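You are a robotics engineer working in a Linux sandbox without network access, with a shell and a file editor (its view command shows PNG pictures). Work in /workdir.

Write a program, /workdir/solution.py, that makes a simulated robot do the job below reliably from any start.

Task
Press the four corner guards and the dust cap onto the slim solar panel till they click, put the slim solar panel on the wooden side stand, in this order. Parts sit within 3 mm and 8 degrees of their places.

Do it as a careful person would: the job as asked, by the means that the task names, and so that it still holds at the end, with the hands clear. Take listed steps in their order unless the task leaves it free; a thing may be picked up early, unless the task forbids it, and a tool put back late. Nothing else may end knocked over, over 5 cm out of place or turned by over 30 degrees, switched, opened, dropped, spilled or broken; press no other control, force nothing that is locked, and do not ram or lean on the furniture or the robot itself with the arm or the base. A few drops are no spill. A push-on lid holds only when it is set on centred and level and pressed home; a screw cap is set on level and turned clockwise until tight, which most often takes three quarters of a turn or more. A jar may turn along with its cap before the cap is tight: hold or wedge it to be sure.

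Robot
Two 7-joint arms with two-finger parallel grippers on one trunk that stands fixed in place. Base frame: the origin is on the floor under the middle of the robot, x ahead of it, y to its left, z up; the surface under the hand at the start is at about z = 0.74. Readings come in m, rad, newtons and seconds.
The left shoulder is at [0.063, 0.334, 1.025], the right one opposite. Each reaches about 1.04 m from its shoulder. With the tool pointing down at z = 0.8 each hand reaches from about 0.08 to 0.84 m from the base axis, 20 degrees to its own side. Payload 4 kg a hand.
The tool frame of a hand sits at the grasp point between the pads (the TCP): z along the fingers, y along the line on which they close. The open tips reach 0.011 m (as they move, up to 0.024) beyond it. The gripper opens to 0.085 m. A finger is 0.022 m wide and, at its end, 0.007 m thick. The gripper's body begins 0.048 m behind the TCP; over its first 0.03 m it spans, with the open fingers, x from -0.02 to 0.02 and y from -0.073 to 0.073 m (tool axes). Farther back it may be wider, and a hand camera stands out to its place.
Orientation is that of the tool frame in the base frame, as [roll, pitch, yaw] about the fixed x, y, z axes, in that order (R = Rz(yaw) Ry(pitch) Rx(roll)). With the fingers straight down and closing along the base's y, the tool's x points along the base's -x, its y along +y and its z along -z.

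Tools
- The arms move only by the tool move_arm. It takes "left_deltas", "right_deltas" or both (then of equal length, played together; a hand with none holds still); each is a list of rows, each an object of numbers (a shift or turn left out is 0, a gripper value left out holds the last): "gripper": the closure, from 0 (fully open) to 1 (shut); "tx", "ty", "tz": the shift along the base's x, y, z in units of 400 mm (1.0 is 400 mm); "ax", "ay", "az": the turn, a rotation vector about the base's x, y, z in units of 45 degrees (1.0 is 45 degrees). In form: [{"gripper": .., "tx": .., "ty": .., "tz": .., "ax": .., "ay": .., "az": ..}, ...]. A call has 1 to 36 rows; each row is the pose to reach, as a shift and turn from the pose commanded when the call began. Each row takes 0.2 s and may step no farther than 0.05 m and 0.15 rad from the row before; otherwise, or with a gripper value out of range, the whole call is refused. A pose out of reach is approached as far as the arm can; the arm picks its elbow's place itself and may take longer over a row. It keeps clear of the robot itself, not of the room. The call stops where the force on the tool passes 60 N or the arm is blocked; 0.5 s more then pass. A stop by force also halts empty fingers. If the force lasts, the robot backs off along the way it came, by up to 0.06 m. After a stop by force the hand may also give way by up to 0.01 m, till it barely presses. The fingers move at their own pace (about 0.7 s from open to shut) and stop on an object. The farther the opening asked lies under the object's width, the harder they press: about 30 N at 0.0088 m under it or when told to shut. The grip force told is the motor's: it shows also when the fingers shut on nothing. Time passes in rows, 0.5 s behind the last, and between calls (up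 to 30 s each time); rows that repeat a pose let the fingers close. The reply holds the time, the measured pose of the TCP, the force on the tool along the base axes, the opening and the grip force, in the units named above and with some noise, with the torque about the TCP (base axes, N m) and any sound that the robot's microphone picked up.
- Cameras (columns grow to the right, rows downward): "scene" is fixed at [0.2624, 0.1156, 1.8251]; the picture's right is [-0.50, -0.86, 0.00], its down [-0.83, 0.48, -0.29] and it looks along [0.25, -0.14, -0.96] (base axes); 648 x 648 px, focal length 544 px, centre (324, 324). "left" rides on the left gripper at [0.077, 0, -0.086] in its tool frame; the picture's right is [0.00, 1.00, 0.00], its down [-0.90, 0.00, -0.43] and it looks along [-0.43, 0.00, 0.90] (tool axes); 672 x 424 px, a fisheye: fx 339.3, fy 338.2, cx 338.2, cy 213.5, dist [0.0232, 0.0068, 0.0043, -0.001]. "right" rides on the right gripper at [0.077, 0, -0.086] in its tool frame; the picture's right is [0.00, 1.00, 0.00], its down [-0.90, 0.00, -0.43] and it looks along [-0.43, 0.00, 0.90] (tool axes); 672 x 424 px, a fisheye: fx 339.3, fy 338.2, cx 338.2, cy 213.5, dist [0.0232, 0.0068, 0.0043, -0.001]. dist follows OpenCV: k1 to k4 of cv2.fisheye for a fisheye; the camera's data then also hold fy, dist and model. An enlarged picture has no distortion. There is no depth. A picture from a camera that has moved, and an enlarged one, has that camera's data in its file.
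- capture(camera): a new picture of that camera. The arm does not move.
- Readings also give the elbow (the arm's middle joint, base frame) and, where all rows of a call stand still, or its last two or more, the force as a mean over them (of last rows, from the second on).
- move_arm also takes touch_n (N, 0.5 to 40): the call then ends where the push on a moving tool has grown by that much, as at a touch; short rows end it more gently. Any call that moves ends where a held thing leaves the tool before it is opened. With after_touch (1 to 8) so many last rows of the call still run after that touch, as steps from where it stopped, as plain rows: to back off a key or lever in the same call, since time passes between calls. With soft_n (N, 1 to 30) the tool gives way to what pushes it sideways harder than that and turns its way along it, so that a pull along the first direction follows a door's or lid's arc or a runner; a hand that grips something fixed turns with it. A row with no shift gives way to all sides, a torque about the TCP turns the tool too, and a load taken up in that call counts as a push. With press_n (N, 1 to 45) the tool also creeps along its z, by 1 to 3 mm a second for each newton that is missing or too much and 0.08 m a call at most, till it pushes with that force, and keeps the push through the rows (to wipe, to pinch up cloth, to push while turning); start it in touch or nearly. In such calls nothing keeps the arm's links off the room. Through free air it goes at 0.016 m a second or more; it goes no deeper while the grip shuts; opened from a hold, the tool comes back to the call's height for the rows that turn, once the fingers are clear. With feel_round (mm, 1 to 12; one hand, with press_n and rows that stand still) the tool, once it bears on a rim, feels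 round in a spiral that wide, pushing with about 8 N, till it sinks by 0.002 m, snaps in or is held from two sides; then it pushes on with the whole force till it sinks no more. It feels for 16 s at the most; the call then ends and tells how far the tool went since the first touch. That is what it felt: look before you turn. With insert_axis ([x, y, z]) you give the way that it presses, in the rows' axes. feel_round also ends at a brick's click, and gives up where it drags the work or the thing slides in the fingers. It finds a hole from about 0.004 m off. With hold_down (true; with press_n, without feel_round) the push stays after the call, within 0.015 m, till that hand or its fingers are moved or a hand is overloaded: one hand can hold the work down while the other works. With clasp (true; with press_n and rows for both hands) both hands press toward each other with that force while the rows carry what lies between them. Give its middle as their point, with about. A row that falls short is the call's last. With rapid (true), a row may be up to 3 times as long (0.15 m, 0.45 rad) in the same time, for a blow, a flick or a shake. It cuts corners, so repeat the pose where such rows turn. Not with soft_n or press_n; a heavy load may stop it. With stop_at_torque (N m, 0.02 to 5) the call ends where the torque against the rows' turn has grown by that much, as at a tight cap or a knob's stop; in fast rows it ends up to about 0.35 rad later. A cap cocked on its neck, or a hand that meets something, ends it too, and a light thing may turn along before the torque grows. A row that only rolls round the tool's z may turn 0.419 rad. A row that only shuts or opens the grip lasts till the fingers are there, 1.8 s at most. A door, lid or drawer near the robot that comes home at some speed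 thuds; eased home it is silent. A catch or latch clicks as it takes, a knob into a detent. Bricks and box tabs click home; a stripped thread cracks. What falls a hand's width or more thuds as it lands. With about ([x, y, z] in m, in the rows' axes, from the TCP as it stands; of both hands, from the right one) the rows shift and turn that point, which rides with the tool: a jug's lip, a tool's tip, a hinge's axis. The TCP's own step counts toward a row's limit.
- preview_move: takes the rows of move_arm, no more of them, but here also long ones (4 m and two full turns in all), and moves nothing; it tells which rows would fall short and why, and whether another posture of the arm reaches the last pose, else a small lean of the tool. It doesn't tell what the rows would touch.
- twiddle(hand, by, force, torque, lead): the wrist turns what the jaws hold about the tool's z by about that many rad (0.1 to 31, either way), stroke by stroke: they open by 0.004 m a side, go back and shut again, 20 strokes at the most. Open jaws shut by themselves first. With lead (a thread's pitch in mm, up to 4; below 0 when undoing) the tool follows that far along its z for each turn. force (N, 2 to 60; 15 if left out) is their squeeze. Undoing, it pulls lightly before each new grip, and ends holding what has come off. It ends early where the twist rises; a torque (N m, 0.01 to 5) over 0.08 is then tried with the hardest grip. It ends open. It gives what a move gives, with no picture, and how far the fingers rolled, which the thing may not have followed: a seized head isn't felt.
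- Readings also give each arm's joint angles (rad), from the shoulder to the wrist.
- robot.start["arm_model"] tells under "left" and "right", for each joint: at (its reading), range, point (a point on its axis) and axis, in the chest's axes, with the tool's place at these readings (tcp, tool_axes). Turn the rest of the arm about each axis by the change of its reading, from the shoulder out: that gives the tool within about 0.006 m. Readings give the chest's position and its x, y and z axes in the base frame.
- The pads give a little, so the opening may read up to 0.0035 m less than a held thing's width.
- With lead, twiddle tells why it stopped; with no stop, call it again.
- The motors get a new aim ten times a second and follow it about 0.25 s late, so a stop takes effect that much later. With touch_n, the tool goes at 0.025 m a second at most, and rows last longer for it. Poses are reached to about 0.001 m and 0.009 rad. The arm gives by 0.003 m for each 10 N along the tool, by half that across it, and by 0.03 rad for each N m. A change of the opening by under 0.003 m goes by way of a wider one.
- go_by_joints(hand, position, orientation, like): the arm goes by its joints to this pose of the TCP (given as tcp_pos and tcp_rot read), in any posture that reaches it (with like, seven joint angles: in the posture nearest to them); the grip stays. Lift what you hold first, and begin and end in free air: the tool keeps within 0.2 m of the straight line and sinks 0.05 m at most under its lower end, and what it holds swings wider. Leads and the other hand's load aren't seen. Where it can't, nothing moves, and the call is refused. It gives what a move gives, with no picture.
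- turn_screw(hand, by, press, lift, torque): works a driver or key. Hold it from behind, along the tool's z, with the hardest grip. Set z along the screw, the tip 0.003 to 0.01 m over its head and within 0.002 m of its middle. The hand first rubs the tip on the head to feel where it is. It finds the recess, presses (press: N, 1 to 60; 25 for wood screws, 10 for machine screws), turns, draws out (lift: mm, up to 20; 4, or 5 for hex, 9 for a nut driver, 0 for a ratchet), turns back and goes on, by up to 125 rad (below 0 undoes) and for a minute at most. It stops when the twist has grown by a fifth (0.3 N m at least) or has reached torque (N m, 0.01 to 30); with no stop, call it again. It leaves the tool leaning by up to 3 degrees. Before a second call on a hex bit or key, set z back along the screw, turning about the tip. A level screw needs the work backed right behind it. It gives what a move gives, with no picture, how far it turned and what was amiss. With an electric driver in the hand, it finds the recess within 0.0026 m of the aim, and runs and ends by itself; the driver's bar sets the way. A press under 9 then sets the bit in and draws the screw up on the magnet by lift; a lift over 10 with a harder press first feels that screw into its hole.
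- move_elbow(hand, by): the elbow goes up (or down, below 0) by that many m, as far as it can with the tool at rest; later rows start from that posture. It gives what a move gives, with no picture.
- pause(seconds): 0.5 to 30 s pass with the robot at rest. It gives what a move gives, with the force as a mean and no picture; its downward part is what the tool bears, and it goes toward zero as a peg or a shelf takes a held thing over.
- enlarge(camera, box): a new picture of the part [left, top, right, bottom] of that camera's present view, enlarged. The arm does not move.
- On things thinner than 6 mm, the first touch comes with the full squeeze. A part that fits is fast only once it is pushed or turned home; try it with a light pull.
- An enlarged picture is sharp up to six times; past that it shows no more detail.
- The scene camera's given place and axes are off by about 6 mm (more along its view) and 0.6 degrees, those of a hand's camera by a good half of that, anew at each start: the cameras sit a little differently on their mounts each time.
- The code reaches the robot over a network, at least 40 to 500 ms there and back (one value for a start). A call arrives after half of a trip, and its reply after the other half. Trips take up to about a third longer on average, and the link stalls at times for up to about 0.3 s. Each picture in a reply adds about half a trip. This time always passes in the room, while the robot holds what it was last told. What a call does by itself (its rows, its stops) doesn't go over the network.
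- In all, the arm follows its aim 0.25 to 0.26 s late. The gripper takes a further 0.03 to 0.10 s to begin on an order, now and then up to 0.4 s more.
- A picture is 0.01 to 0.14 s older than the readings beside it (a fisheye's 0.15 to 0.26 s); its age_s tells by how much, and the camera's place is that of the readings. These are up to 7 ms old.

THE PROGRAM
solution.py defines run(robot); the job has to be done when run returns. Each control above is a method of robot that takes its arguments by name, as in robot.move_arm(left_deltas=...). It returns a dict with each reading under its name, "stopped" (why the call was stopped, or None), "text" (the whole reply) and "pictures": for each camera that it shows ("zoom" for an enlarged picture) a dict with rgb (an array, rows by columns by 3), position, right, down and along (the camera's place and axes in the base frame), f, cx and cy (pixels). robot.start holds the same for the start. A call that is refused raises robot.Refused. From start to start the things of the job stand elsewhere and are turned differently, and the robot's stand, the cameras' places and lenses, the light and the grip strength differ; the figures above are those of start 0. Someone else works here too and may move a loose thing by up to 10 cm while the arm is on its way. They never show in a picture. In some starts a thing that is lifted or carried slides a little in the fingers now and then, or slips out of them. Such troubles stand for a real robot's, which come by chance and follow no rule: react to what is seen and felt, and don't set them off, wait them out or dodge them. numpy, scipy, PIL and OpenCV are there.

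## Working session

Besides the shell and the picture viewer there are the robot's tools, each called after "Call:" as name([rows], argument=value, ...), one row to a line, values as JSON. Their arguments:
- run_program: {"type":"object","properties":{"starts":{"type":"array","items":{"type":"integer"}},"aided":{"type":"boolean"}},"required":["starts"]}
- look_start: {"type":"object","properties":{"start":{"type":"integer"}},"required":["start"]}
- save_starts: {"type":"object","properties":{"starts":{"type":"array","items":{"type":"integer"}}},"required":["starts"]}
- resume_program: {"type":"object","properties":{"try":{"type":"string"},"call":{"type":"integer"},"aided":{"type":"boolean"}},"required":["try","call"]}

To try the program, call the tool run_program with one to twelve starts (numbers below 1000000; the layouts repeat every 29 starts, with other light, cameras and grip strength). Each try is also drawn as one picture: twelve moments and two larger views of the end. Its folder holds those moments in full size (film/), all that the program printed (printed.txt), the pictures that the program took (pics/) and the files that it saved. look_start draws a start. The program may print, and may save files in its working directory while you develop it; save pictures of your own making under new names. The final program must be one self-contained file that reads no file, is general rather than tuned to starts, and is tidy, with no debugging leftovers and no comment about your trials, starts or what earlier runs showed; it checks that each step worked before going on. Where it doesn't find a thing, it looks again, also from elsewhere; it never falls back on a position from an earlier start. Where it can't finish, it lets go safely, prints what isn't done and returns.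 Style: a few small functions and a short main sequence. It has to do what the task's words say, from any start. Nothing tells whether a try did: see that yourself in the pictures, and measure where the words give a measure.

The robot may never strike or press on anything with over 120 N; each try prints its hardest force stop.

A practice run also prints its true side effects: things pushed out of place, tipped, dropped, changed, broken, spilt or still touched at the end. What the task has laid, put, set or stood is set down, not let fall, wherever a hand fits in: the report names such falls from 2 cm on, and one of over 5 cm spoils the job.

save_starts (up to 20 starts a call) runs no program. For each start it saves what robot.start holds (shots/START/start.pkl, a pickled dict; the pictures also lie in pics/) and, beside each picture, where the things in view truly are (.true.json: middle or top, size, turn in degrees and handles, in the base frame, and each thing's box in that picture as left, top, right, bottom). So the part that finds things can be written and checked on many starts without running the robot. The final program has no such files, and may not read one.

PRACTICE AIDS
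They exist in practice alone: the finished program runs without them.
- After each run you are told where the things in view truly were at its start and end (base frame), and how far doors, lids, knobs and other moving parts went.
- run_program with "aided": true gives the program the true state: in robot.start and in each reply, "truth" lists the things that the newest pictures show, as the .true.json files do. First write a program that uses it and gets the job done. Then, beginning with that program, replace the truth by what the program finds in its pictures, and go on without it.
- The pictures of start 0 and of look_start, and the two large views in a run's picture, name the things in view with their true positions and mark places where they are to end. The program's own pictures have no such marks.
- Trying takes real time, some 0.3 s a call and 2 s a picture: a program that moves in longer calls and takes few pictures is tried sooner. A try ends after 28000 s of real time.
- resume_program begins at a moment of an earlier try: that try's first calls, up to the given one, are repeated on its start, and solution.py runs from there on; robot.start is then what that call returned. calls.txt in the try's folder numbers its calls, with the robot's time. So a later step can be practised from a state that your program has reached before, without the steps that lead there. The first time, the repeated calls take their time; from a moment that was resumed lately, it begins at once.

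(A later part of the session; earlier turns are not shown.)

```bash
cd /workdir && ls && wc -l dev/p*.py && cat dev/build.sh && cat dev/p1_geometry.py dev/p2_vision.py
```

```text
dev
pics
runs
shots
solution.py
start0
v
  232 dev/p1_geometry.py
  289 dev/p2_vision.py
  141 dev/p3_motion.py
  388 dev/p4_job.py
   13 dev/press.py
 1063 total
#!/bin/bash
cd /workdir
{ cat dev/p1_geometry.py; echo; echo; cat dev/p2_vision.py dev/p3_motion.py dev/p4_job.py; } | cat -s | python3 -c "
import sys,re
s=sys.stdin.read()
s=re.sub(r'\n+(?=(def |class |# -----))', '\n\n\n', s)
s=re.sub(r'(# -----[^\n]*)\n+', r'\1\n\n', s)
sys.stdout.write(s)" > dev/final.py
if [ "$1" = final ]; then cp dev/final.py solution.py; else cat dev/final.py dev/wrap.py > solution.py; fi
python3 -c "import ast;ast.parse(open('solution.py').read())" && wc -l solution.py
"""Press four corner guards and a dust cap onto a slim solar panel, then lay it on the wooden stand.

The hand cameras find everything. Each is calibrated on the panel before its hand does fine work.
The panel is assembled on the two rubber pads of the fixture, which bear its corners.
Poses are 4 x 4 matrices in metres; the outlines of things are written in millimetres.
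"""
from collections import namedtuple
from contextlib import suppress
from itertools import islice, product

import cv2
import numpy as np
from numpy.linalg import inv, norm
from scipy.optimize import least_squares
from scipy.spatial import ConvexHull
from scipy.spatial.transform import Rotation

MM = 0.001
TABLE = 0.74
SHELF = TABLE + 0.024       # top of the rubber pads, and of the wooden stand
THICKNESS = 0.016           # of the panel; its pose lies in the middle of its upper face
OVER_PARTS = TABLE + 0.04   # the panel passes over all else at this height
OVER_PANEL = TABLE + 0.07   # and so do fingertips and small parts at this one
REACH = 0.718               # from shoulder to wrist
WRIST = 0.31                # from wrist to TCP
LEANS = (-0.6, 1.0)         # how far a hand can lean at the table, with its camera down and up
ATTEMPTS = 15


class Retry(Exception):
    """A step did not go as planned."""


# ---------------------------------------------------------------- geometry

def frame(place=(0, 0, 0), turn=(0, 0, 0)):
    pose = np.eye(4)
    pose[:3, :3], pose[:3, 3] = Rotation.from_rotvec(turn).as_matrix(), place
    return pose


def flat(place, yaw):
    return frame(place, (0, 0, yaw))


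def apply(pose, points):
    return np.asarray(points) @ pose[:3, :3].T + pose[:3, 3]


def raised(pose, by):
    return frame((0, 0, by)) @ pose


def turn_of(pose):
    return Rotation.from_matrix(pose[:3, :3]).as_rotvec()


def heading(pose):
    return np.arctan2(pose[1, 0], pose[0, 0])


def tilt(pose):
    return np.arccos(np.clip(pose[2, 2], -1, 1))


def gap(a, b):
    """Distance and angle between two poses."""
    return norm((a - b)[:3, 3]), norm(turn_of(a @ inv(b)))


def wrap(angle):
    return (angle + np.pi) % (2 * np.pi) - np.pi


def hand_pose(place, yaw, lean=(0, 0)):
    """Fingers down, turned by yaw, then leaned by a level rotation vector."""
    return frame(place, (*lean, 0)) @ flat((0, 0, 0), yaw) @ frame(turn=(0, np.pi, 0))


def yaw_and_lean(pose):
    up = -pose[:3, 2]
    lean = np.array([-up[1], up[0]]) / np.sinc(np.arccos(min(up[2], 1)) / np.pi)
    x = (frame(turn=(*-lean, 0)) @ pose)[:3, 0]
    return np.arctan2(-x[1], -x[0]), lean


def adjust(misfit, freedom, tolerance):
    """Robust fit of small motions. freedom: the expected mm and degrees along each motion's axes."""
    freedom = np.ravel(freedom)
    free = np.flatnonzero(freedom)

    def motions(x):
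        steps = np.bincount(free, x, len(freedom)).reshape(-1, 6)
        return [frame(s[:3] * MM, np.radians(s[3:])) for s in steps]

    def errors(x):
        e = misfit(*motions(x))
        robust = np.sign(e) * tolerance * np.sqrt(np.log1p((e / tolerance) ** 2))
        return np.r_[robust, 0.06 * np.sqrt(len(e)) * x / freedom[free]]

    best = motions(least_squares(errors, np.zeros(len(free)), max_nfev=25, ftol=1e-4).x)
    return best, np.abs(misfit(*best))


def best_of(fits, good_enough=0):
    """Of (pose, error) the first that is good enough, or else the best."""
    best = None, np.inf
    for fit in fits:
        best = fit if fit[1] < best[1] else best
        if best[1] < good_enough:
            break
    return best


# ---------------------------------------------------------------- shapes

def prism(outline, bottom, top):
    return np.array([(x, y, z) for x, y in outline for z in (bottom, top)]) * MM


def box(x0, x1, y0, y1, bottom, top):
    return prism([(x0, y0), (x1, y0), (x1, y1), (x0, y1)], bottom, top)


def circle(radius, count=24):
    angles = np.linspace(0, 2 * np.pi, count, endpoint=False)
    return radius * np.c_[np.cos(angles), np.sin(angles)]


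def mirrored(x0, x1, y0, y1):
    return [(s * x0, s * x1, t * y0, t * y1) for s, t in product((-1, 1), repeat=2)]


def placed(pose, shape):
    return [apply(pose, piece) for piece in shape]


def bottom(pose, shape):
    return apply(pose, np.vstack(shape))[:, 2].min()


def separation(a, b):
    """At least this much room lies between two convex hulls."""
    return max((p.points @ q.equations[:, :3].T + q.equations[:, 3]).min(0).max() for p, q in ((a, b), (b, a)))


def tip_reach(width):
    """How far the fingertips stand beyond the TCP at this opening."""
    return np.sqrt(0.05715 ** 2 - (width / 2 - 0.0052) ** 2) - 0.033


def gripper_shape(width):
    """Convex pieces in the tool frame."""
    tip, half = tip_reach(width) / MM, width / 2 / MM
    pieces = [box(-24, 24, -36, 36, -62, -48)]
    for s in (-1, 1):
        pieces += [box(-11, 11, s * half, s * (half + 7), tip - 38, tip),
                   box(-11, 11, s * half, s * (half + 14), tip - 45, tip - 8),
                   np.vstack([box(-19, 19, s * (half - 2), s * (half + 30), tip - 45, tip - 36),
                              box(-20, 20, s * 8, s * 73, -62, -58)])]
    return pieces


WRIST_SHAPE = [box(20, 100, -22, 22, -112, -64), box(0, 90, -48, 48, -190, -140), prism(circle(50, 8), -330, -80)]

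# The origin of a small part lies under it, on the axis of its pin or bore. A guard's walls face +x and +y.
# shape: convex pieces, of which the fingers hold the last;
# hold: height of the fingertips on it, and by how much it grows as the hand leans to the level and beyond;
# lead: offset from which its walls slide up to the panel's corner.
Part = namedtuple('Part', 'name colour shape width hold turns lead seats')
GUARD = Part('corner guard', 'orange',
             [prism([(13.5, 13.5), (-15.9, 13.5), (-15.9, -4), (-4, -15.9), (13.5, -15.9)], 12, 14.1),
              box(10.7, 13.5, -15.9, 13.5, 0, 12), box(-15.9, 13.5, 10.7, 13.5, 0, 12), prism(circle(3, 8), 2, 12),
              np.vstack([box(-7.7, 7.7, -7, 7, 14, 27.9), box(-7, 7, -7.7, 7.7, 14, 27.9),
                         box(-7, 7, -7, 7, 14, 28.6)])],
             0.016, (0.0158, 0.0115, 0.021), 4, (0.0015, 0.0015, 0),
             [flat((0.13 * u, 0.019 * v, -0.0117), np.arctan2(v, u) - np.pi / 4)
              for u, v in product((-1, 1), repeat=2)])
CAP = Part('dust cap', 'red',
           [np.vstack([prism(circle(9.3), 0, 9), prism(circle(9.2), 0, 14.6), prism(circle(8), 0, 15.8)])],
           0.0186, (0.004, 0.008, -0.004), 12, (0, 0, 0), [frame((0.088, 0, 0.0033))])
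PANEL = Part('solar panel', 'blue', [box(-143, 143, -29, 29, -16, 0)], 0.058, (-0.0135, 0.011, 0), 2, None, [])

LOOSE_ROOM = np.vstack([prism(circle(24, 8), 0, 15), prism(circle(15, 8), 0, 30)])

# A pattern is a thing seen from above: (weight, colours, rectangles). The panel's connector is at its +x end.
PANEL_PATTERN = [(0.25, 'blue', [(-115, 68, -20, 20)]),
                 (0.2, 'dark orange', mirrored(121, 139, 10, 28)),
                 (0.12, 'dark red', [(78, 98, -13, 13)]),
                 (0.08, 'pale orange', mirrored(121, 137, 0, 7)),
                 (0.15, 'pale', [(102, 116, -26, 26), (-114, 114, 24, 28), (-114, 114, -28, -24)]),
                 (0.1, 'green wood', [(-140, 140, 50, 95)]),
                 (0.1, 'green wood', [(-140, 140, -95, -50)])]
Furniture = namedtuple('Furniture', 'name least_score shape pattern')
FIXTURE = Furniture('fixture', 0.6, [box(s * 108, s * 152, -45, 45, -24, 0) for s in (-1, 1)],
                    [(0.35, 'dark', mirrored(112, 148, 34, 43)),
                     (0.2, 'dark orange', mirrored(122, 148, 10, 34)),
                     (0.25, 'pale blue', mirrored(0, 105, 0, 40)),
                     (0.2, 'green pale', mirrored(153, 165, 0, 44) + mirrored(108, 152, 47, 60))])
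STAND = Furniture('stand', 0.72, [box(-160, 160, -80, 80, -24, 0)],
                  [(0.1, 'wood', mirrored(0, 153, 40, 73)),
                   (0.45, 'wood orange pale', mirrored(0, 153, 55, 73) + mirrored(125, 153, 40, 73)),
                   (0.45, 'green dark', mirrored(0, 157, 77, 97) + mirrored(157, 177, 0, 77))])
LEAFLET = Furniture('leaflet', 0.7, [np.vstack([box(-5, 195, -215, 215, 0, 5), box(135, 195, -215, 215, 260, 270)])],
                    [(0.45, 'pale', [(4, 18, -205, 205)]),
                     (0.35, 'green', [(-16, -4, -205, 205)]),
                     (0.2, 'green', [(-5, 15, 222, 240), (-5, 15, -240, -222)])])


def panel_edges():
    """Points on the panel's dark-to-bright edges, the way across them, and the dark side's height."""
    rows = []

    def line(start, end, across, step, count=8):
        rows.extend((*p, -1, *across, 0, step) for p in np.linspace(start, end, count))

    for s in (-1, 1):
        line((-113, 22.2 * s), (66, 22.2 * s), (0, s), 0, 30)
        line((79, 13.8 * s), (97, 13.8 * s), (0, s), 3)
        line((-23.55 + 93.95 * s, -19), (-23.55 + 93.95 * s, 19), (s, 0), 0, 12)
        line((88.2 + 10.65 * s, -11), (88.2 + 10.65 * s, 11), (s, 0), 3)
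        for e in (-1, 1):
            line((120 * e, 11 * s), (120 * e, 23 * s), (-e, 0), 1)
            line((122 * e, 9 * s), (134 * e, 9 * s), (0, -s), 1)
            rows.extend((130 * e + 3.65 * x, 19 * s + 3.65 * y, 0, x, y, 0, 0) for x, y in circle(1, 12))
    rows = np.array(rows)
    return rows[:, :3] * MM, rows[:, 3:6], rows[:, 6] * MM


PANEL_EDGES = panel_edges()


# ---------------------------------------------------------------- vision

COLOURS = 'unseen green pale dark blue wood orange red'.split()
MAT = np.array([130, 165, 140], np.float32)


def camera_pose(picture):
    axes = np.array([picture[key] for key in ('right', 'down', 'along')]).T
    return frame(picture['position'], Rotation.from_matrix(axes).as_rotvec())


def excess(rgb, a, b):
    return (rgb[..., a] - rgb[..., b]) / (rgb[..., a] + rgb[..., b] + 20)


class View:
    """An enlarged picture of a hand camera, balanced on the green mat."""

    def __init__(self, picture, arm):
        self.f, self.centre = picture['f'], np.array([picture['cx'], picture['cy']]) - 0.5
        self.given = camera_pose(picture)
        self.pose = self.given @ arm.correction
        self.tool = self.given @ inv(arm.mount)
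        self.gripper = placed(self.tool, gripper_shape(arm.width))
        rgb = picture['rgb'].astype(np.float32)
        mat = (excess(rgb, 1, 0) > 0.04) & (excess(rgb, 1, 2) > 0.02) & (rgb[..., 1] > 70)
        if mat.mean() > 0.15:
            arm.balance = MAT / np.median(rgb[mat], axis=0)
        self.rgb = rgb * arm.balance

    def project(self, points, pose=None):
        local = apply(inv(self.pose if pose is None else pose), points)
        return local[..., :2] / np.maximum(local[..., 2:], 0.001) * self.f + self.centre

    def ray(self, pixel):
        way = self.pose[:3, :3] @ (*(pixel - self.centre) / self.f, 1)
        return way / norm(way)

    def pixel_size(self, points):
        return (points - self.pose[:3, 3]) @ self.pose[:3, 2] / self.f

    def covered(self, pieces, margin):
        """Where these convex pieces fill the picture."""
        mask = np.zeros(self.rgb.shape[:2], np.uint8)
        for piece in pieces:
            hull = cv2.convexHull(np.clip(self.project(piece), -9999, 9999).astype(np.int32))
            cv2.fillConvexPoly(mask, hull, 1)
            cv2.polylines(mask, [hull], True, 1, int(np.clip(2 * margin / self.pixel_size(piece[0]), 1, 99)))
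        return mask > 0

    def colours(self, hidden=()):
        """For each pixel its place in COLOURS."""
        rgb = cv2.GaussianBlur(self.rgb, (0, 0), 0.8)
        warm, yellow = excess(rgb, 0, 1), excess(rgb, 1, 2)
        tests = {'unseen': self.covered([*self.gripper, *hidden], 0.004),
                 'red': (warm > 0.16) & (yellow < 0.16),
                 'orange': (warm > 0.17) | (excess(rgb, 0, 2) > 0.3),
                 'blue': (excess(rgb, 2, 0) > 0.13) & (yellow < -0.05),
                 'green': (warm < -0.06) & (yellow > 0.02) & (rgb[..., 1] > 70),
                 'dark': rgb.max(2) < 95,
                 'wood': yellow > 0.13}
        return np.select(list(tests.values()), [COLOURS.index(c) for c in tests], COLOURS.index('pale')).astype(np.uint8)


def sample(image, pixels, outside, interpolation=cv2.INTER_LINEAR):
    pixels = pixels.astype(np.float32)
    return cv2.remap(image, pixels[..., 0], pixels[..., 1], interpolation, borderValue=outside)


def colour_map(views, centre, radius, cell, hidden=()):
    """The colours in the level plane round centre, each from the nearest camera that sees it."""
    steps = np.arange(-radius, radius, cell)
    points = np.stack(np.meshgrid(steps, steps, [0], indexing='ij'), -1)[:, :, 0] + centre
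    colours, nearest = np.zeros(points.shape[:2], np.uint8), np.full(points.shape[:2], np.inf)
    for view in views:
        seen = sample(view.colours(hidden), view.project(points), 0, cv2.INTER_NEAREST)
        distance = np.where(seen > 0, norm(points - view.pose[:3, 3], axis=2), np.inf)
        colours, nearest = np.where(distance < nearest, seen, colours), np.minimum(distance, nearest)
    return points, colours


def among(colours, names):
    return np.isin(colours, [COLOURS.index(name) for name in names.split()])


def pattern_scores(colours, pattern, yaw, cell):
    steps = np.arange(-int(0.245 / cell), int(0.245 / cell) + 1) * cell / MM
    x, y = np.meshgrid(steps, steps, indexing='ij')
    u, v = x * np.cos(yaw) + y * np.sin(yaw), y * np.cos(yaw) - x * np.sin(yaw)
    scores = 1
    for weight, names, rectangles in pattern:
        inside = np.any([((u - a) * (u - b) <= 0) & ((v - c) * (v - d) <= 0) for a, b, c, d in rectangles], 0)
        kernel = (inside / max(inside.sum(), 1)).astype(np.float32)
        share = cv2.filter2D(among(colours, names).astype(np.float32), -1, kernel, borderType=cv2.BORDER_CONSTANT)
        scores = scores * (0.95 * share + 0.05) ** weight
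    return scores


def find_pattern(views, pattern, centre, radius, span=np.pi, yaw=0):
    """The level pose, at the height of centre, where a pattern fits best, and its score from 0 to 1."""
    for cell, step in ((0.005, 0.09), (0.002, 0.02)):
        points, colours = colour_map(views, centre, radius + 0.25, cell)
        allowed = norm(points - centre, axis=2) < radius
        found = []
        for angle in yaw + np.arange(-span, span, step):
            scores = cv2.blur(pattern_scores(colours, pattern, angle, cell), (3, 3)) * allowed
            found.append((scores.max(), angle, points.reshape(-1, 3)[scores.argmax()]))
        score, yaw, centre = max(found, key=lambda f: f[0])
        radius, span = 0.012, 0.08
    return flat(centre, yaw), score


def find_furniture(views, thing, centre, radius, span=np.pi / 2):
    pose, score = find_pattern(views, thing.pattern, centre, radius, span)
    if score < thing.least_score:
        raise Retry(f'the {thing.name} is not in sight')
    return pose


def find_blobs(views, part, centre, hidden, radius=0.55):
    """The places on the table round centre that show the colour and rough size of a part."""
    cell, size = 0.002, np.ptp(np.vstack(part.shape), axis=0)[0] ** 2
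    points, colours = colour_map(views, (*centre, TABLE + 0.014), radius, cell, hidden)
    count, blobs = cv2.connectedComponents(among(colours, 'orange red').astype(np.uint8))
    places = []
    for blob in (blobs == i for i in range(1, count)):
        if 0.25 < blob.sum() * cell ** 2 / size < 4 and among(colours[blob], part.colour).mean() > 0.5:
            place = np.array([*points[blob].mean(0)[:2], TABLE])
            if norm(place[:2] - centre) < radius and all(norm(place - other) > 0.025 for other in places):
                places.append(place)
    return places


def match_edges(view, pose, reach):
    """Looks across each of the panel's edges for its rise in brightness, up to reach mm off."""
    points, across, steps = PANEL_EDGES
    from_dark_side = ((apply(inv(pose), view.pose[:3, 3]) - points) * across).sum(1) < 0
    points = points + np.outer(steps * from_dark_side, (0, 0, 1))
    at, ahead, aside = (view.project(apply(pose, points + MM * d)) for d in (0, across, np.cross(across, (0, 0, 1))))
    normal = (aside - at)[:, ::-1] * (1, -1) / norm(aside - at, axis=1)[:, None]
    normal *= np.sign(((ahead - at) * normal).sum(1))[:, None]
    size = np.abs(view.pixel_size(apply(pose, points))) / MM
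    ramp = np.linspace(-1, 1, 41)
    offsets = ramp * np.maximum(reach / size, 3)[:, None]
    path = at[:, None] + offsets[..., None] * normal[:, None]
    blur = max(0.7, reach / np.median(size) / 12)
    grey = cv2.GaussianBlur(view.rgb[..., 0] ** 2, (0, 0), blur)
    grey[view.covered(view.gripper, 0.001) | (excess(view.rgb, 0, 1) > 0.14)] = np.nan
    rise = np.subtract(*(sample(grey, path + s * blur * normal[:, None], np.nan) for s in (1.5, -1.5)))
    visible = np.isfinite(rise).all(1)
    rise = np.nan_to_num(rise)
    best = (rise * (1 - 0.4 * ramp ** 2)).argmax(1)[:, None]
    peak = np.take_along_axis(rise, best, 1)
    weight = np.maximum(rise - 0.6 * peak, 0) * (abs(offsets - np.take_along_axis(offsets, best, 1)) < 2.5 * blur) + 1e-9
    pixels = at + normal * np.average(offsets, 1, weight)[:, None]
    found = visible & (peak[:, 0] > 500) & (abs(ramp[best[:, 0]]) < 1)

    def misfit(panel, camera=None):
        return ((view.project(apply(panel, points[found]), camera) - pixels[found]) * normal[found]).sum(1) * size[found]

    return misfit, visible, found


def fit_panel(view, pose, freedom, reaches=(6, 5, 3, 2, 1)):
    """The panel's pose refined on its edges, and the share of its sides or ends that is amiss."""
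    for reach in reaches:
        misfit, visible, found = match_edges(view, pose, reach)
        if found.sum() < 25:
            return pose, 1
        (motion,), errors = adjust(lambda m: misfit(pose @ m), freedom, reach / 4)
        pose = pose @ motion
    found[found] = errors < max(0.5, view.pixel_size(pose[:3, 3]) / MM)
    sides_and_ends = abs(PANEL_EDGES[1].T[:2]) > 0.8
    return pose, 1 - min((found & edges).sum() / max((visible & edges).sum(), 10) for edges in sides_and_ends)


def resting(pose, shelves):
    """The panel's pose, level unless it clearly is not: on the shelves if they bear both halves, else on the table."""
    if abs(pose[2, 0]) < 0.03 and abs(pose[2, 1]) < 0.06:
        pose = flat(pose[:3, 3], heading(pose))
    halves = [ConvexHull(apply(pose, box(0, 143 * s, -29, 29, -99, 99))) for s in (-1, 1)]
    borne = all(any(separation(half, ConvexHull(shelf)) < -0.008 for shelf in shelves) for half in halves)
    low = pose[2, 3] - THICKNESS - 0.14 * abs(pose[2, 0])
    return raised(pose, (SHELF if borne else TABLE + 0.002) - low)


def find_panel(view, near):
    """The panel's pose as this view shows it, whichever way round it lies, on the table or higher."""
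    heights = SHELF + THICKNESS + np.array([0, -7, 7, -14, 14, -21, -28, -35]) * MM
    guesses = (find_pattern([view], PANEL_PATTERN, (*near[:2, 3], z), 0.03, 0.2, heading(near) + flip)[0]
               for flip, z in product((0, np.pi), heights))
    pose, amiss = best_of((fit_panel(view, guess, (20, 20, 20, 3, 10, 10)) for guess in guesses), 0.15)
    if amiss > 0.3:
        raise Retry('the panel is not where it was seen')
    return pose


def camera_correction(views, poses):
    """The change to the camera's mount by which all views agree on the panel on the fixture, and the panel's pose."""
    misfits = [match_edges(view, pose, 1)[0] for view, pose in zip(views, poses)]
    panel = flat((*poses[0][:2, 3], SHELF + THICKNESS), heading(poses[0]))
    (motion, correction), errors = adjust(
        lambda m, c: np.concatenate([misfit(panel @ m, view.given @ c) for view, misfit in zip(views, misfits)]),
        [(500, 500, 0, 0, 0, 500), (50, 50, 50, 5, 5, 5)], 3)
    if np.median(errors) > 0.35:
        raise Retry('the views of the panel disagree')
    return correction, panel @ motion


def outline(view, near, hidden):
    """Pixels on the free border of the orange or red patch nearest to a point."""
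    rgb = cv2.GaussianBlur(view.rgb, (0, 0), 1)
    patch = (excess(rgb, 0, 1) > 0.06) & (excess(rgb, 0, 2) > 0.12)
    patch = cv2.morphologyEx(patch.astype(np.uint8), cv2.MORPH_CLOSE, cv2.getStructuringElement(cv2.MORPH_ELLIPSE, (13, 13)))
    borders = [c for c in cv2.findContours(patch, cv2.RETR_EXTERNAL, cv2.CHAIN_APPROX_NONE)[0] if len(c) > 150]
    if not borders:
        return np.empty((0, 2))
    border = max(borders, key=lambda c: cv2.pointPolygonTest(c, tuple(view.project(near)), True))[:, 0]
    inner = (border > 2).all(1) & (border < np.array(patch.shape[::-1]) - 3).all(1)
    covered = view.covered(view.gripper, 0.001) | view.covered(hidden, 0.003)
    border = border[inner & ~covered[border[:, 1], border[:, 0]]]
    return border[::len(border) // 200 + 1].astype(float)


def outline_misfit(view, shape, pose, pixels):
    """How many mm the pixels lie outside the outline of a shape."""
    distances = []
    for piece in shape:
        corners = view.project(apply(pose, piece))
        hull = corners[cv2.convexHull(corners.astype(np.float32), returnPoints=False)[:, 0]]
        sides = np.roll(hull, -1, 0) - hull
        normals = sides[:, ::-1] * (1, -1) / (norm(sides, axis=1)[:, None] + 1e-9)
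        distances.append((pixels @ normals.T - (hull * normals).sum(1)).max(1))
    return (np.min(distances, 0) + 0.5) * view.pixel_size(pose[:3, 3]) / MM


def fit_part(sights, part, pose, freedom):
    """A part's pose refined on its outline in some views, and the mean error in mm."""
    for tolerance in (3, 0.5):
        (motion,), errors = adjust(
            lambda m: np.concatenate([outline_misfit(view, part.shape, pose @ m, pixels) for view, pixels in sights]),
            freedom, tolerance)
        pose = pose @ motion
    return pose, errors.mean()


def middle_of(sights):
    """Where the rays through the middles of the outlines meet; for one ray, just over the table."""
    weights = [np.eye(3) - np.outer(*[view.ray(pixels.mean(0))] * 2) for view, pixels in sights] + [np.diag((0, 0, 0.001))]
    points = [view.pose[:3, 3] for view, _ in sights] + [(0, 0, TABLE + 0.014)]
    return np.linalg.solve(sum(weights), sum(weight @ point for weight, point in zip(weights, points)))


def unlikeness(a, b):
    """How much two sets of pixels differ in their convex form, wherever they lie."""
    ways = circle(1)
    spans = (a @ ways.T).max(0) - (b @ ways.T).max(0)
    return norm(spans - ways @ (2 * ways.T @ spans / len(ways)))


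def find_upright(sights, part):
    """The best pose of a part that stands upright on the table, and its error."""
    place = (*middle_of(sights)[:2], TABLE)
    return best_of((fit_part(sights, part, flat(place, yaw), (20, 20, 0, 0, 0, 90 * (part is GUARD)))
                    for yaw in (np.arange(8) * np.pi / 4 if part is GUARD else [0])))


def find_tumbled(sights, part):
    """The best pose of a part that may lie on any of its sides and at any height, and its error."""
    hull, middle = ConvexHull(np.vstack(part.shape)), middle_of(sights)
    sides = [frame(turn=Rotation.align_vectors([(0, 0, -1)], [normal])[0].as_rotvec())
             for normal in np.unique(hull.equations[:, :3].round(1), axis=0)]
    guesses = [flat(middle, yaw) @ side @ frame(-hull.max_bound * (0, 0, 0.5))
               for side, yaw in product(sides, np.arange(24) * np.pi / 12)]
    guesses.sort(key=lambda pose: sum(unlikeness(view.project(apply(pose, hull.points)), pixels) for view, pixels in sights))
    return best_of((fit_part(sights, part, pose, (20, 20, 20, 90, 90, 90)) for pose in guesses[:200]), 0.25)


def right_way_round(view, pose):
    """The cap's pose, reversed if its dark bore or its ribs show at the end that should be closed and smooth."""
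    def roughness(cap):
        point = np.r_[apply(cap, (0, 0, 0.0125))[:2], apply(cap, CAP.shape[0])[:, 2].max() - 0.001]
        across = np.cross(cap[:3, 2], point - view.pose[:3, 3])
        line = view.project(point + np.outer(np.linspace(-0.007, 0.007, 40), across / norm(across)))
        red = sample(cv2.GaussianBlur(view.rgb[..., 0], (0, 0), 1), line[None], 0) + 1
        return np.abs(np.diff(red)).sum() / red.mean()

    reverse = pose @ frame((0, 0, 0.0158), (np.pi, 0, 0))
    return reverse if roughness(pose) > min(1.8, roughness(reverse) + 0.2) else pose
```

```bash
cd /workdir && cat dev/p3_motion.py
```

```text
# ---------------------------------------------------------------- motion

class Arm:
    """One arm with its camera.

    aim is the commanded pose, load the held part and the hand's pose on it, sway a sideways slant of its views.
    """

    def __init__(self, robot, side):
        model = robot.start['arm_model'][side]
        self.robot, self.side, self.sign = robot, side, 1 if side == 'left' else -1
        self.shoulder = np.add(model['point'][1], robot.start['chest position'])
        self.roll_sign = -np.sign(np.dot(model['axis'][6], model['tool_axes'][2]))
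        self.read(robot.start)
        self.aim, self.load, self.sway = self.pose, None, 0
        self.lens = robot.start['pictures'][side]
        self.mount = inv(self.pose) @ camera_pose(self.lens)
        self.correction, self.calibrated, self.balance = np.eye(4), False, np.ones(3, np.float32)

    def read(self, reply):
        turn = Rotation.from_euler('xyz', reply[f'{self.side}_tcp_rot']).as_rotvec()
        self.pose = frame(reply[f'{self.side}_tcp_pos'], turn)
        self.push, self.width = reply[f'{self.side}_ft_force'][2], reply[f'{self.side}_gripper_width']
        self.roll = self.roll_sign * reply[f'{self.side}_joint angles'][6]
        self.clicked = any(sound in reply.get('text', '') for sound in ('snap', 'click'))

    def easy_yaw(self, place):
        """The yaw at which the wrist is in the middle of its range."""
        return np.arctan2(*(place - self.shoulder)[1::-1]) + np.pi

    def roll_at(self, pose):
        return wrap(yaw_and_lean(pose)[0] - self.easy_yaw(pose[:3, 3]))

    def stretch(self, pose):
        return norm(apply(pose, (0, 0, -WRIST)) - self.shoulder)

    def reaches(self, pose):
        return self.stretch(pose) < REACH

    def holds(self, part):
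        return -0.005 < self.width - part.width < 0.009

    def path(self, goal, step):
        """Poses along the straight way to a goal, turning the way that the wrist allows."""
        start, end = (np.r_[p[:3, 3], np.hstack(yaw_and_lean(p))] for p in (self.aim, goal))
        start[3] = self.easy_yaw(start[:3]) + self.roll + wrap(self.roll_at(self.aim) - self.roll)
        turn = wrap(end[3] - start[3])
        end[3] = start[3] + turn if abs(turn) < 0.2 else self.easy_yaw(end[:3]) + self.roll_at(goal)
        change = end - start
        count = int(max(norm(change[:3]) / step, (abs(change[3]) + norm(change[4:])) / 0.14)) + 1
        return [hand_pose(p[:3], p[3], p[4:]) for p in np.linspace(start, end, count + 1)[1:]]

    def move(self, goal, width=None, step=0.04, hold=0, **touch):
        """Goes to a pose. With touch_n, tells whether a touch ended the move."""
        path, way = self.path(goal, step) + [goal] * hold, (goal - self.aim)[:3, 3]
        grip = {} if width is None else {'gripper': float(np.clip(1 - width / 0.085, 0, 1))}
        for poses in (path[i:i + 36] for i in range(0, len(path), 36)):
            steps = [np.r_[(p - self.aim)[:3, 3] / 0.4, turn_of(p @ inv(self.aim)) / (np.pi / 4)] for p in poses]
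            rows = [dict(zip(('tx', 'ty', 'tz', 'ax', 'ay', 'az'), s.tolist()), **grip) for s in steps]
            reply = self.robot.move_arm(**{f'{self.side}_deltas': rows}, **touch)
            self.read(reply)
            self.aim = poses[-1]
            if reply['stopped'] and touch:
                self.aim = frame(way * (way @ (self.pose - goal)[:3, 3]) / (way @ way)) @ goal
                return True
            if reply['stopped'] or gap(self.pose, self.aim)[0] > 0.02:
                self.aim = self.pose
                raise Retry(f'the {self.side} arm stopped short: {reply["stopped"]}')
        return False

    def shift(self, by, **options):
        return self.move(frame(by) @ self.aim, **options)

    def grip(self, width):
        self.move(self.aim, width, hold=1)

    def feel(self):
        """Feels round for the hole under the held part, and pushes it in."""
        self.read(self.robot.move_arm(**{f'{self.side}_deltas': [{'tz': 0}] * 3}, press_n=16, feel_round=3))
        self.aim = self.pose

    def settle(self, goal):
        """Goes to a pose and takes out what is left of the error."""
        if gap(goal, self.pose)[0] > 0.004:
            self.move(goal, step=0.02)
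        for _ in range(4):
            distance, angle = gap(goal, self.pose)
            if distance < 0.0007 and angle < 0.01:
                return
            error = 0.6 * turn_of(inv(self.pose) @ goal) * (angle > 0.01)
            self.move(frame(0.6 * (goal - self.pose)[:3, 3]) @ self.aim @ frame(turn=error))
        if gap(goal, self.pose)[0] > 0.003:
            raise Retry(f'the {self.side} hand does not reach its place')

    def lifted(self, pose):
        """The pose, raised if need be so that hand and load pass over everything on the table."""
        part, grasp = self.load or (None, None)
        low = bottom(pose @ inv(grasp), part.shape) if part else bottom(pose, gripper_shape(0.03))
        return raised(pose, max(0, (OVER_PARTS if part is PANEL else OVER_PANEL) - low))

    def rise(self):
        if self.lifted(self.aim)[2, 3] > self.aim[2, 3] + 0.001:
            self.move(self.lifted(self.aim), step=0.015)

    def passes(self, leaflet, goal):
        """Whether hand and load keep clear of the leaflet on the straight way to a goal."""
        shape = gripper_shape(0.085) + WRIST_SHAPE + (placed(inv(self.load[1]), self.load[0].shape) if self.load else [])
        obstacle = ConvexHull(apply(leaflet, LEAFLET.shape[0]))
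        return all(separation(ConvexHull(piece), obstacle) > 0.02
                   for pose in self.path(goal, 0.04) for piece in placed(pose, shape))

    def travel(self, goal, leaflet, width=None):
        """Goes up and across to over the goal, if need be by way of the room in front of the leaflet."""
        self.rise()
        goal = self.lifted(goal)
        for pose in (self.aim, goal):
            if leaflet is not None and not self.passes(leaflet, goal):
                self.move(frame(-leaflet[:3, 0] * max(0, apply(inv(leaflet), pose[:3, 3])[0] + 0.16)) @ pose)
        self.move(goal, width, hold=2)

    def viewpoint(self, point, yaw, distance, slant=-0.2):
        """The hand's pose from which the camera sees a point at this slant, leaning outward as far as needed."""
        outward = (point - self.shoulder)[:2] / norm((point - self.shoulder)[:2])
        seen = self.mount[:3, 3] + distance * np.array([np.sin(slant), self.sway, np.cos(slant)])
        poses = [hand_pose(point, yaw, a * outward[::-1] * (1, -1)) @ frame(-seen) for a in np.arange(0, 0.7, 0.05)]
        return next(filter(self.reaches, poses), poses[-1])

    def look(self, points=None):
        """An enlarged view of these points, or else a wide one."""
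        size = np.array(self.lens['rgb'].shape[1::-1])
        corners = np.r_[0.13 * size[0], 0, 0.87 * size[0], size[1]]
        if points is not None:
            local = apply(inv(self.pose @ self.mount), points)
            matrix = np.array([[self.lens['f'], 0, self.lens['cx']], [0, self.lens['fy'], self.lens['cy']], [0, 0, 1]])
            rays = local[None, :, :2] / np.maximum(local[:, 2:], 0.01)
            pixels = np.clip(cv2.fisheye.distortPoints(rays, matrix, np.array(self.lens['dist']))[0], 0, size)
            corners = np.r_[pixels.min(0), pixels.max(0)]
        reply = self.robot.enlarge(camera=self.side, box=corners.astype(int).tolist())
        return View(reply['pictures']['zoom'], self)
```

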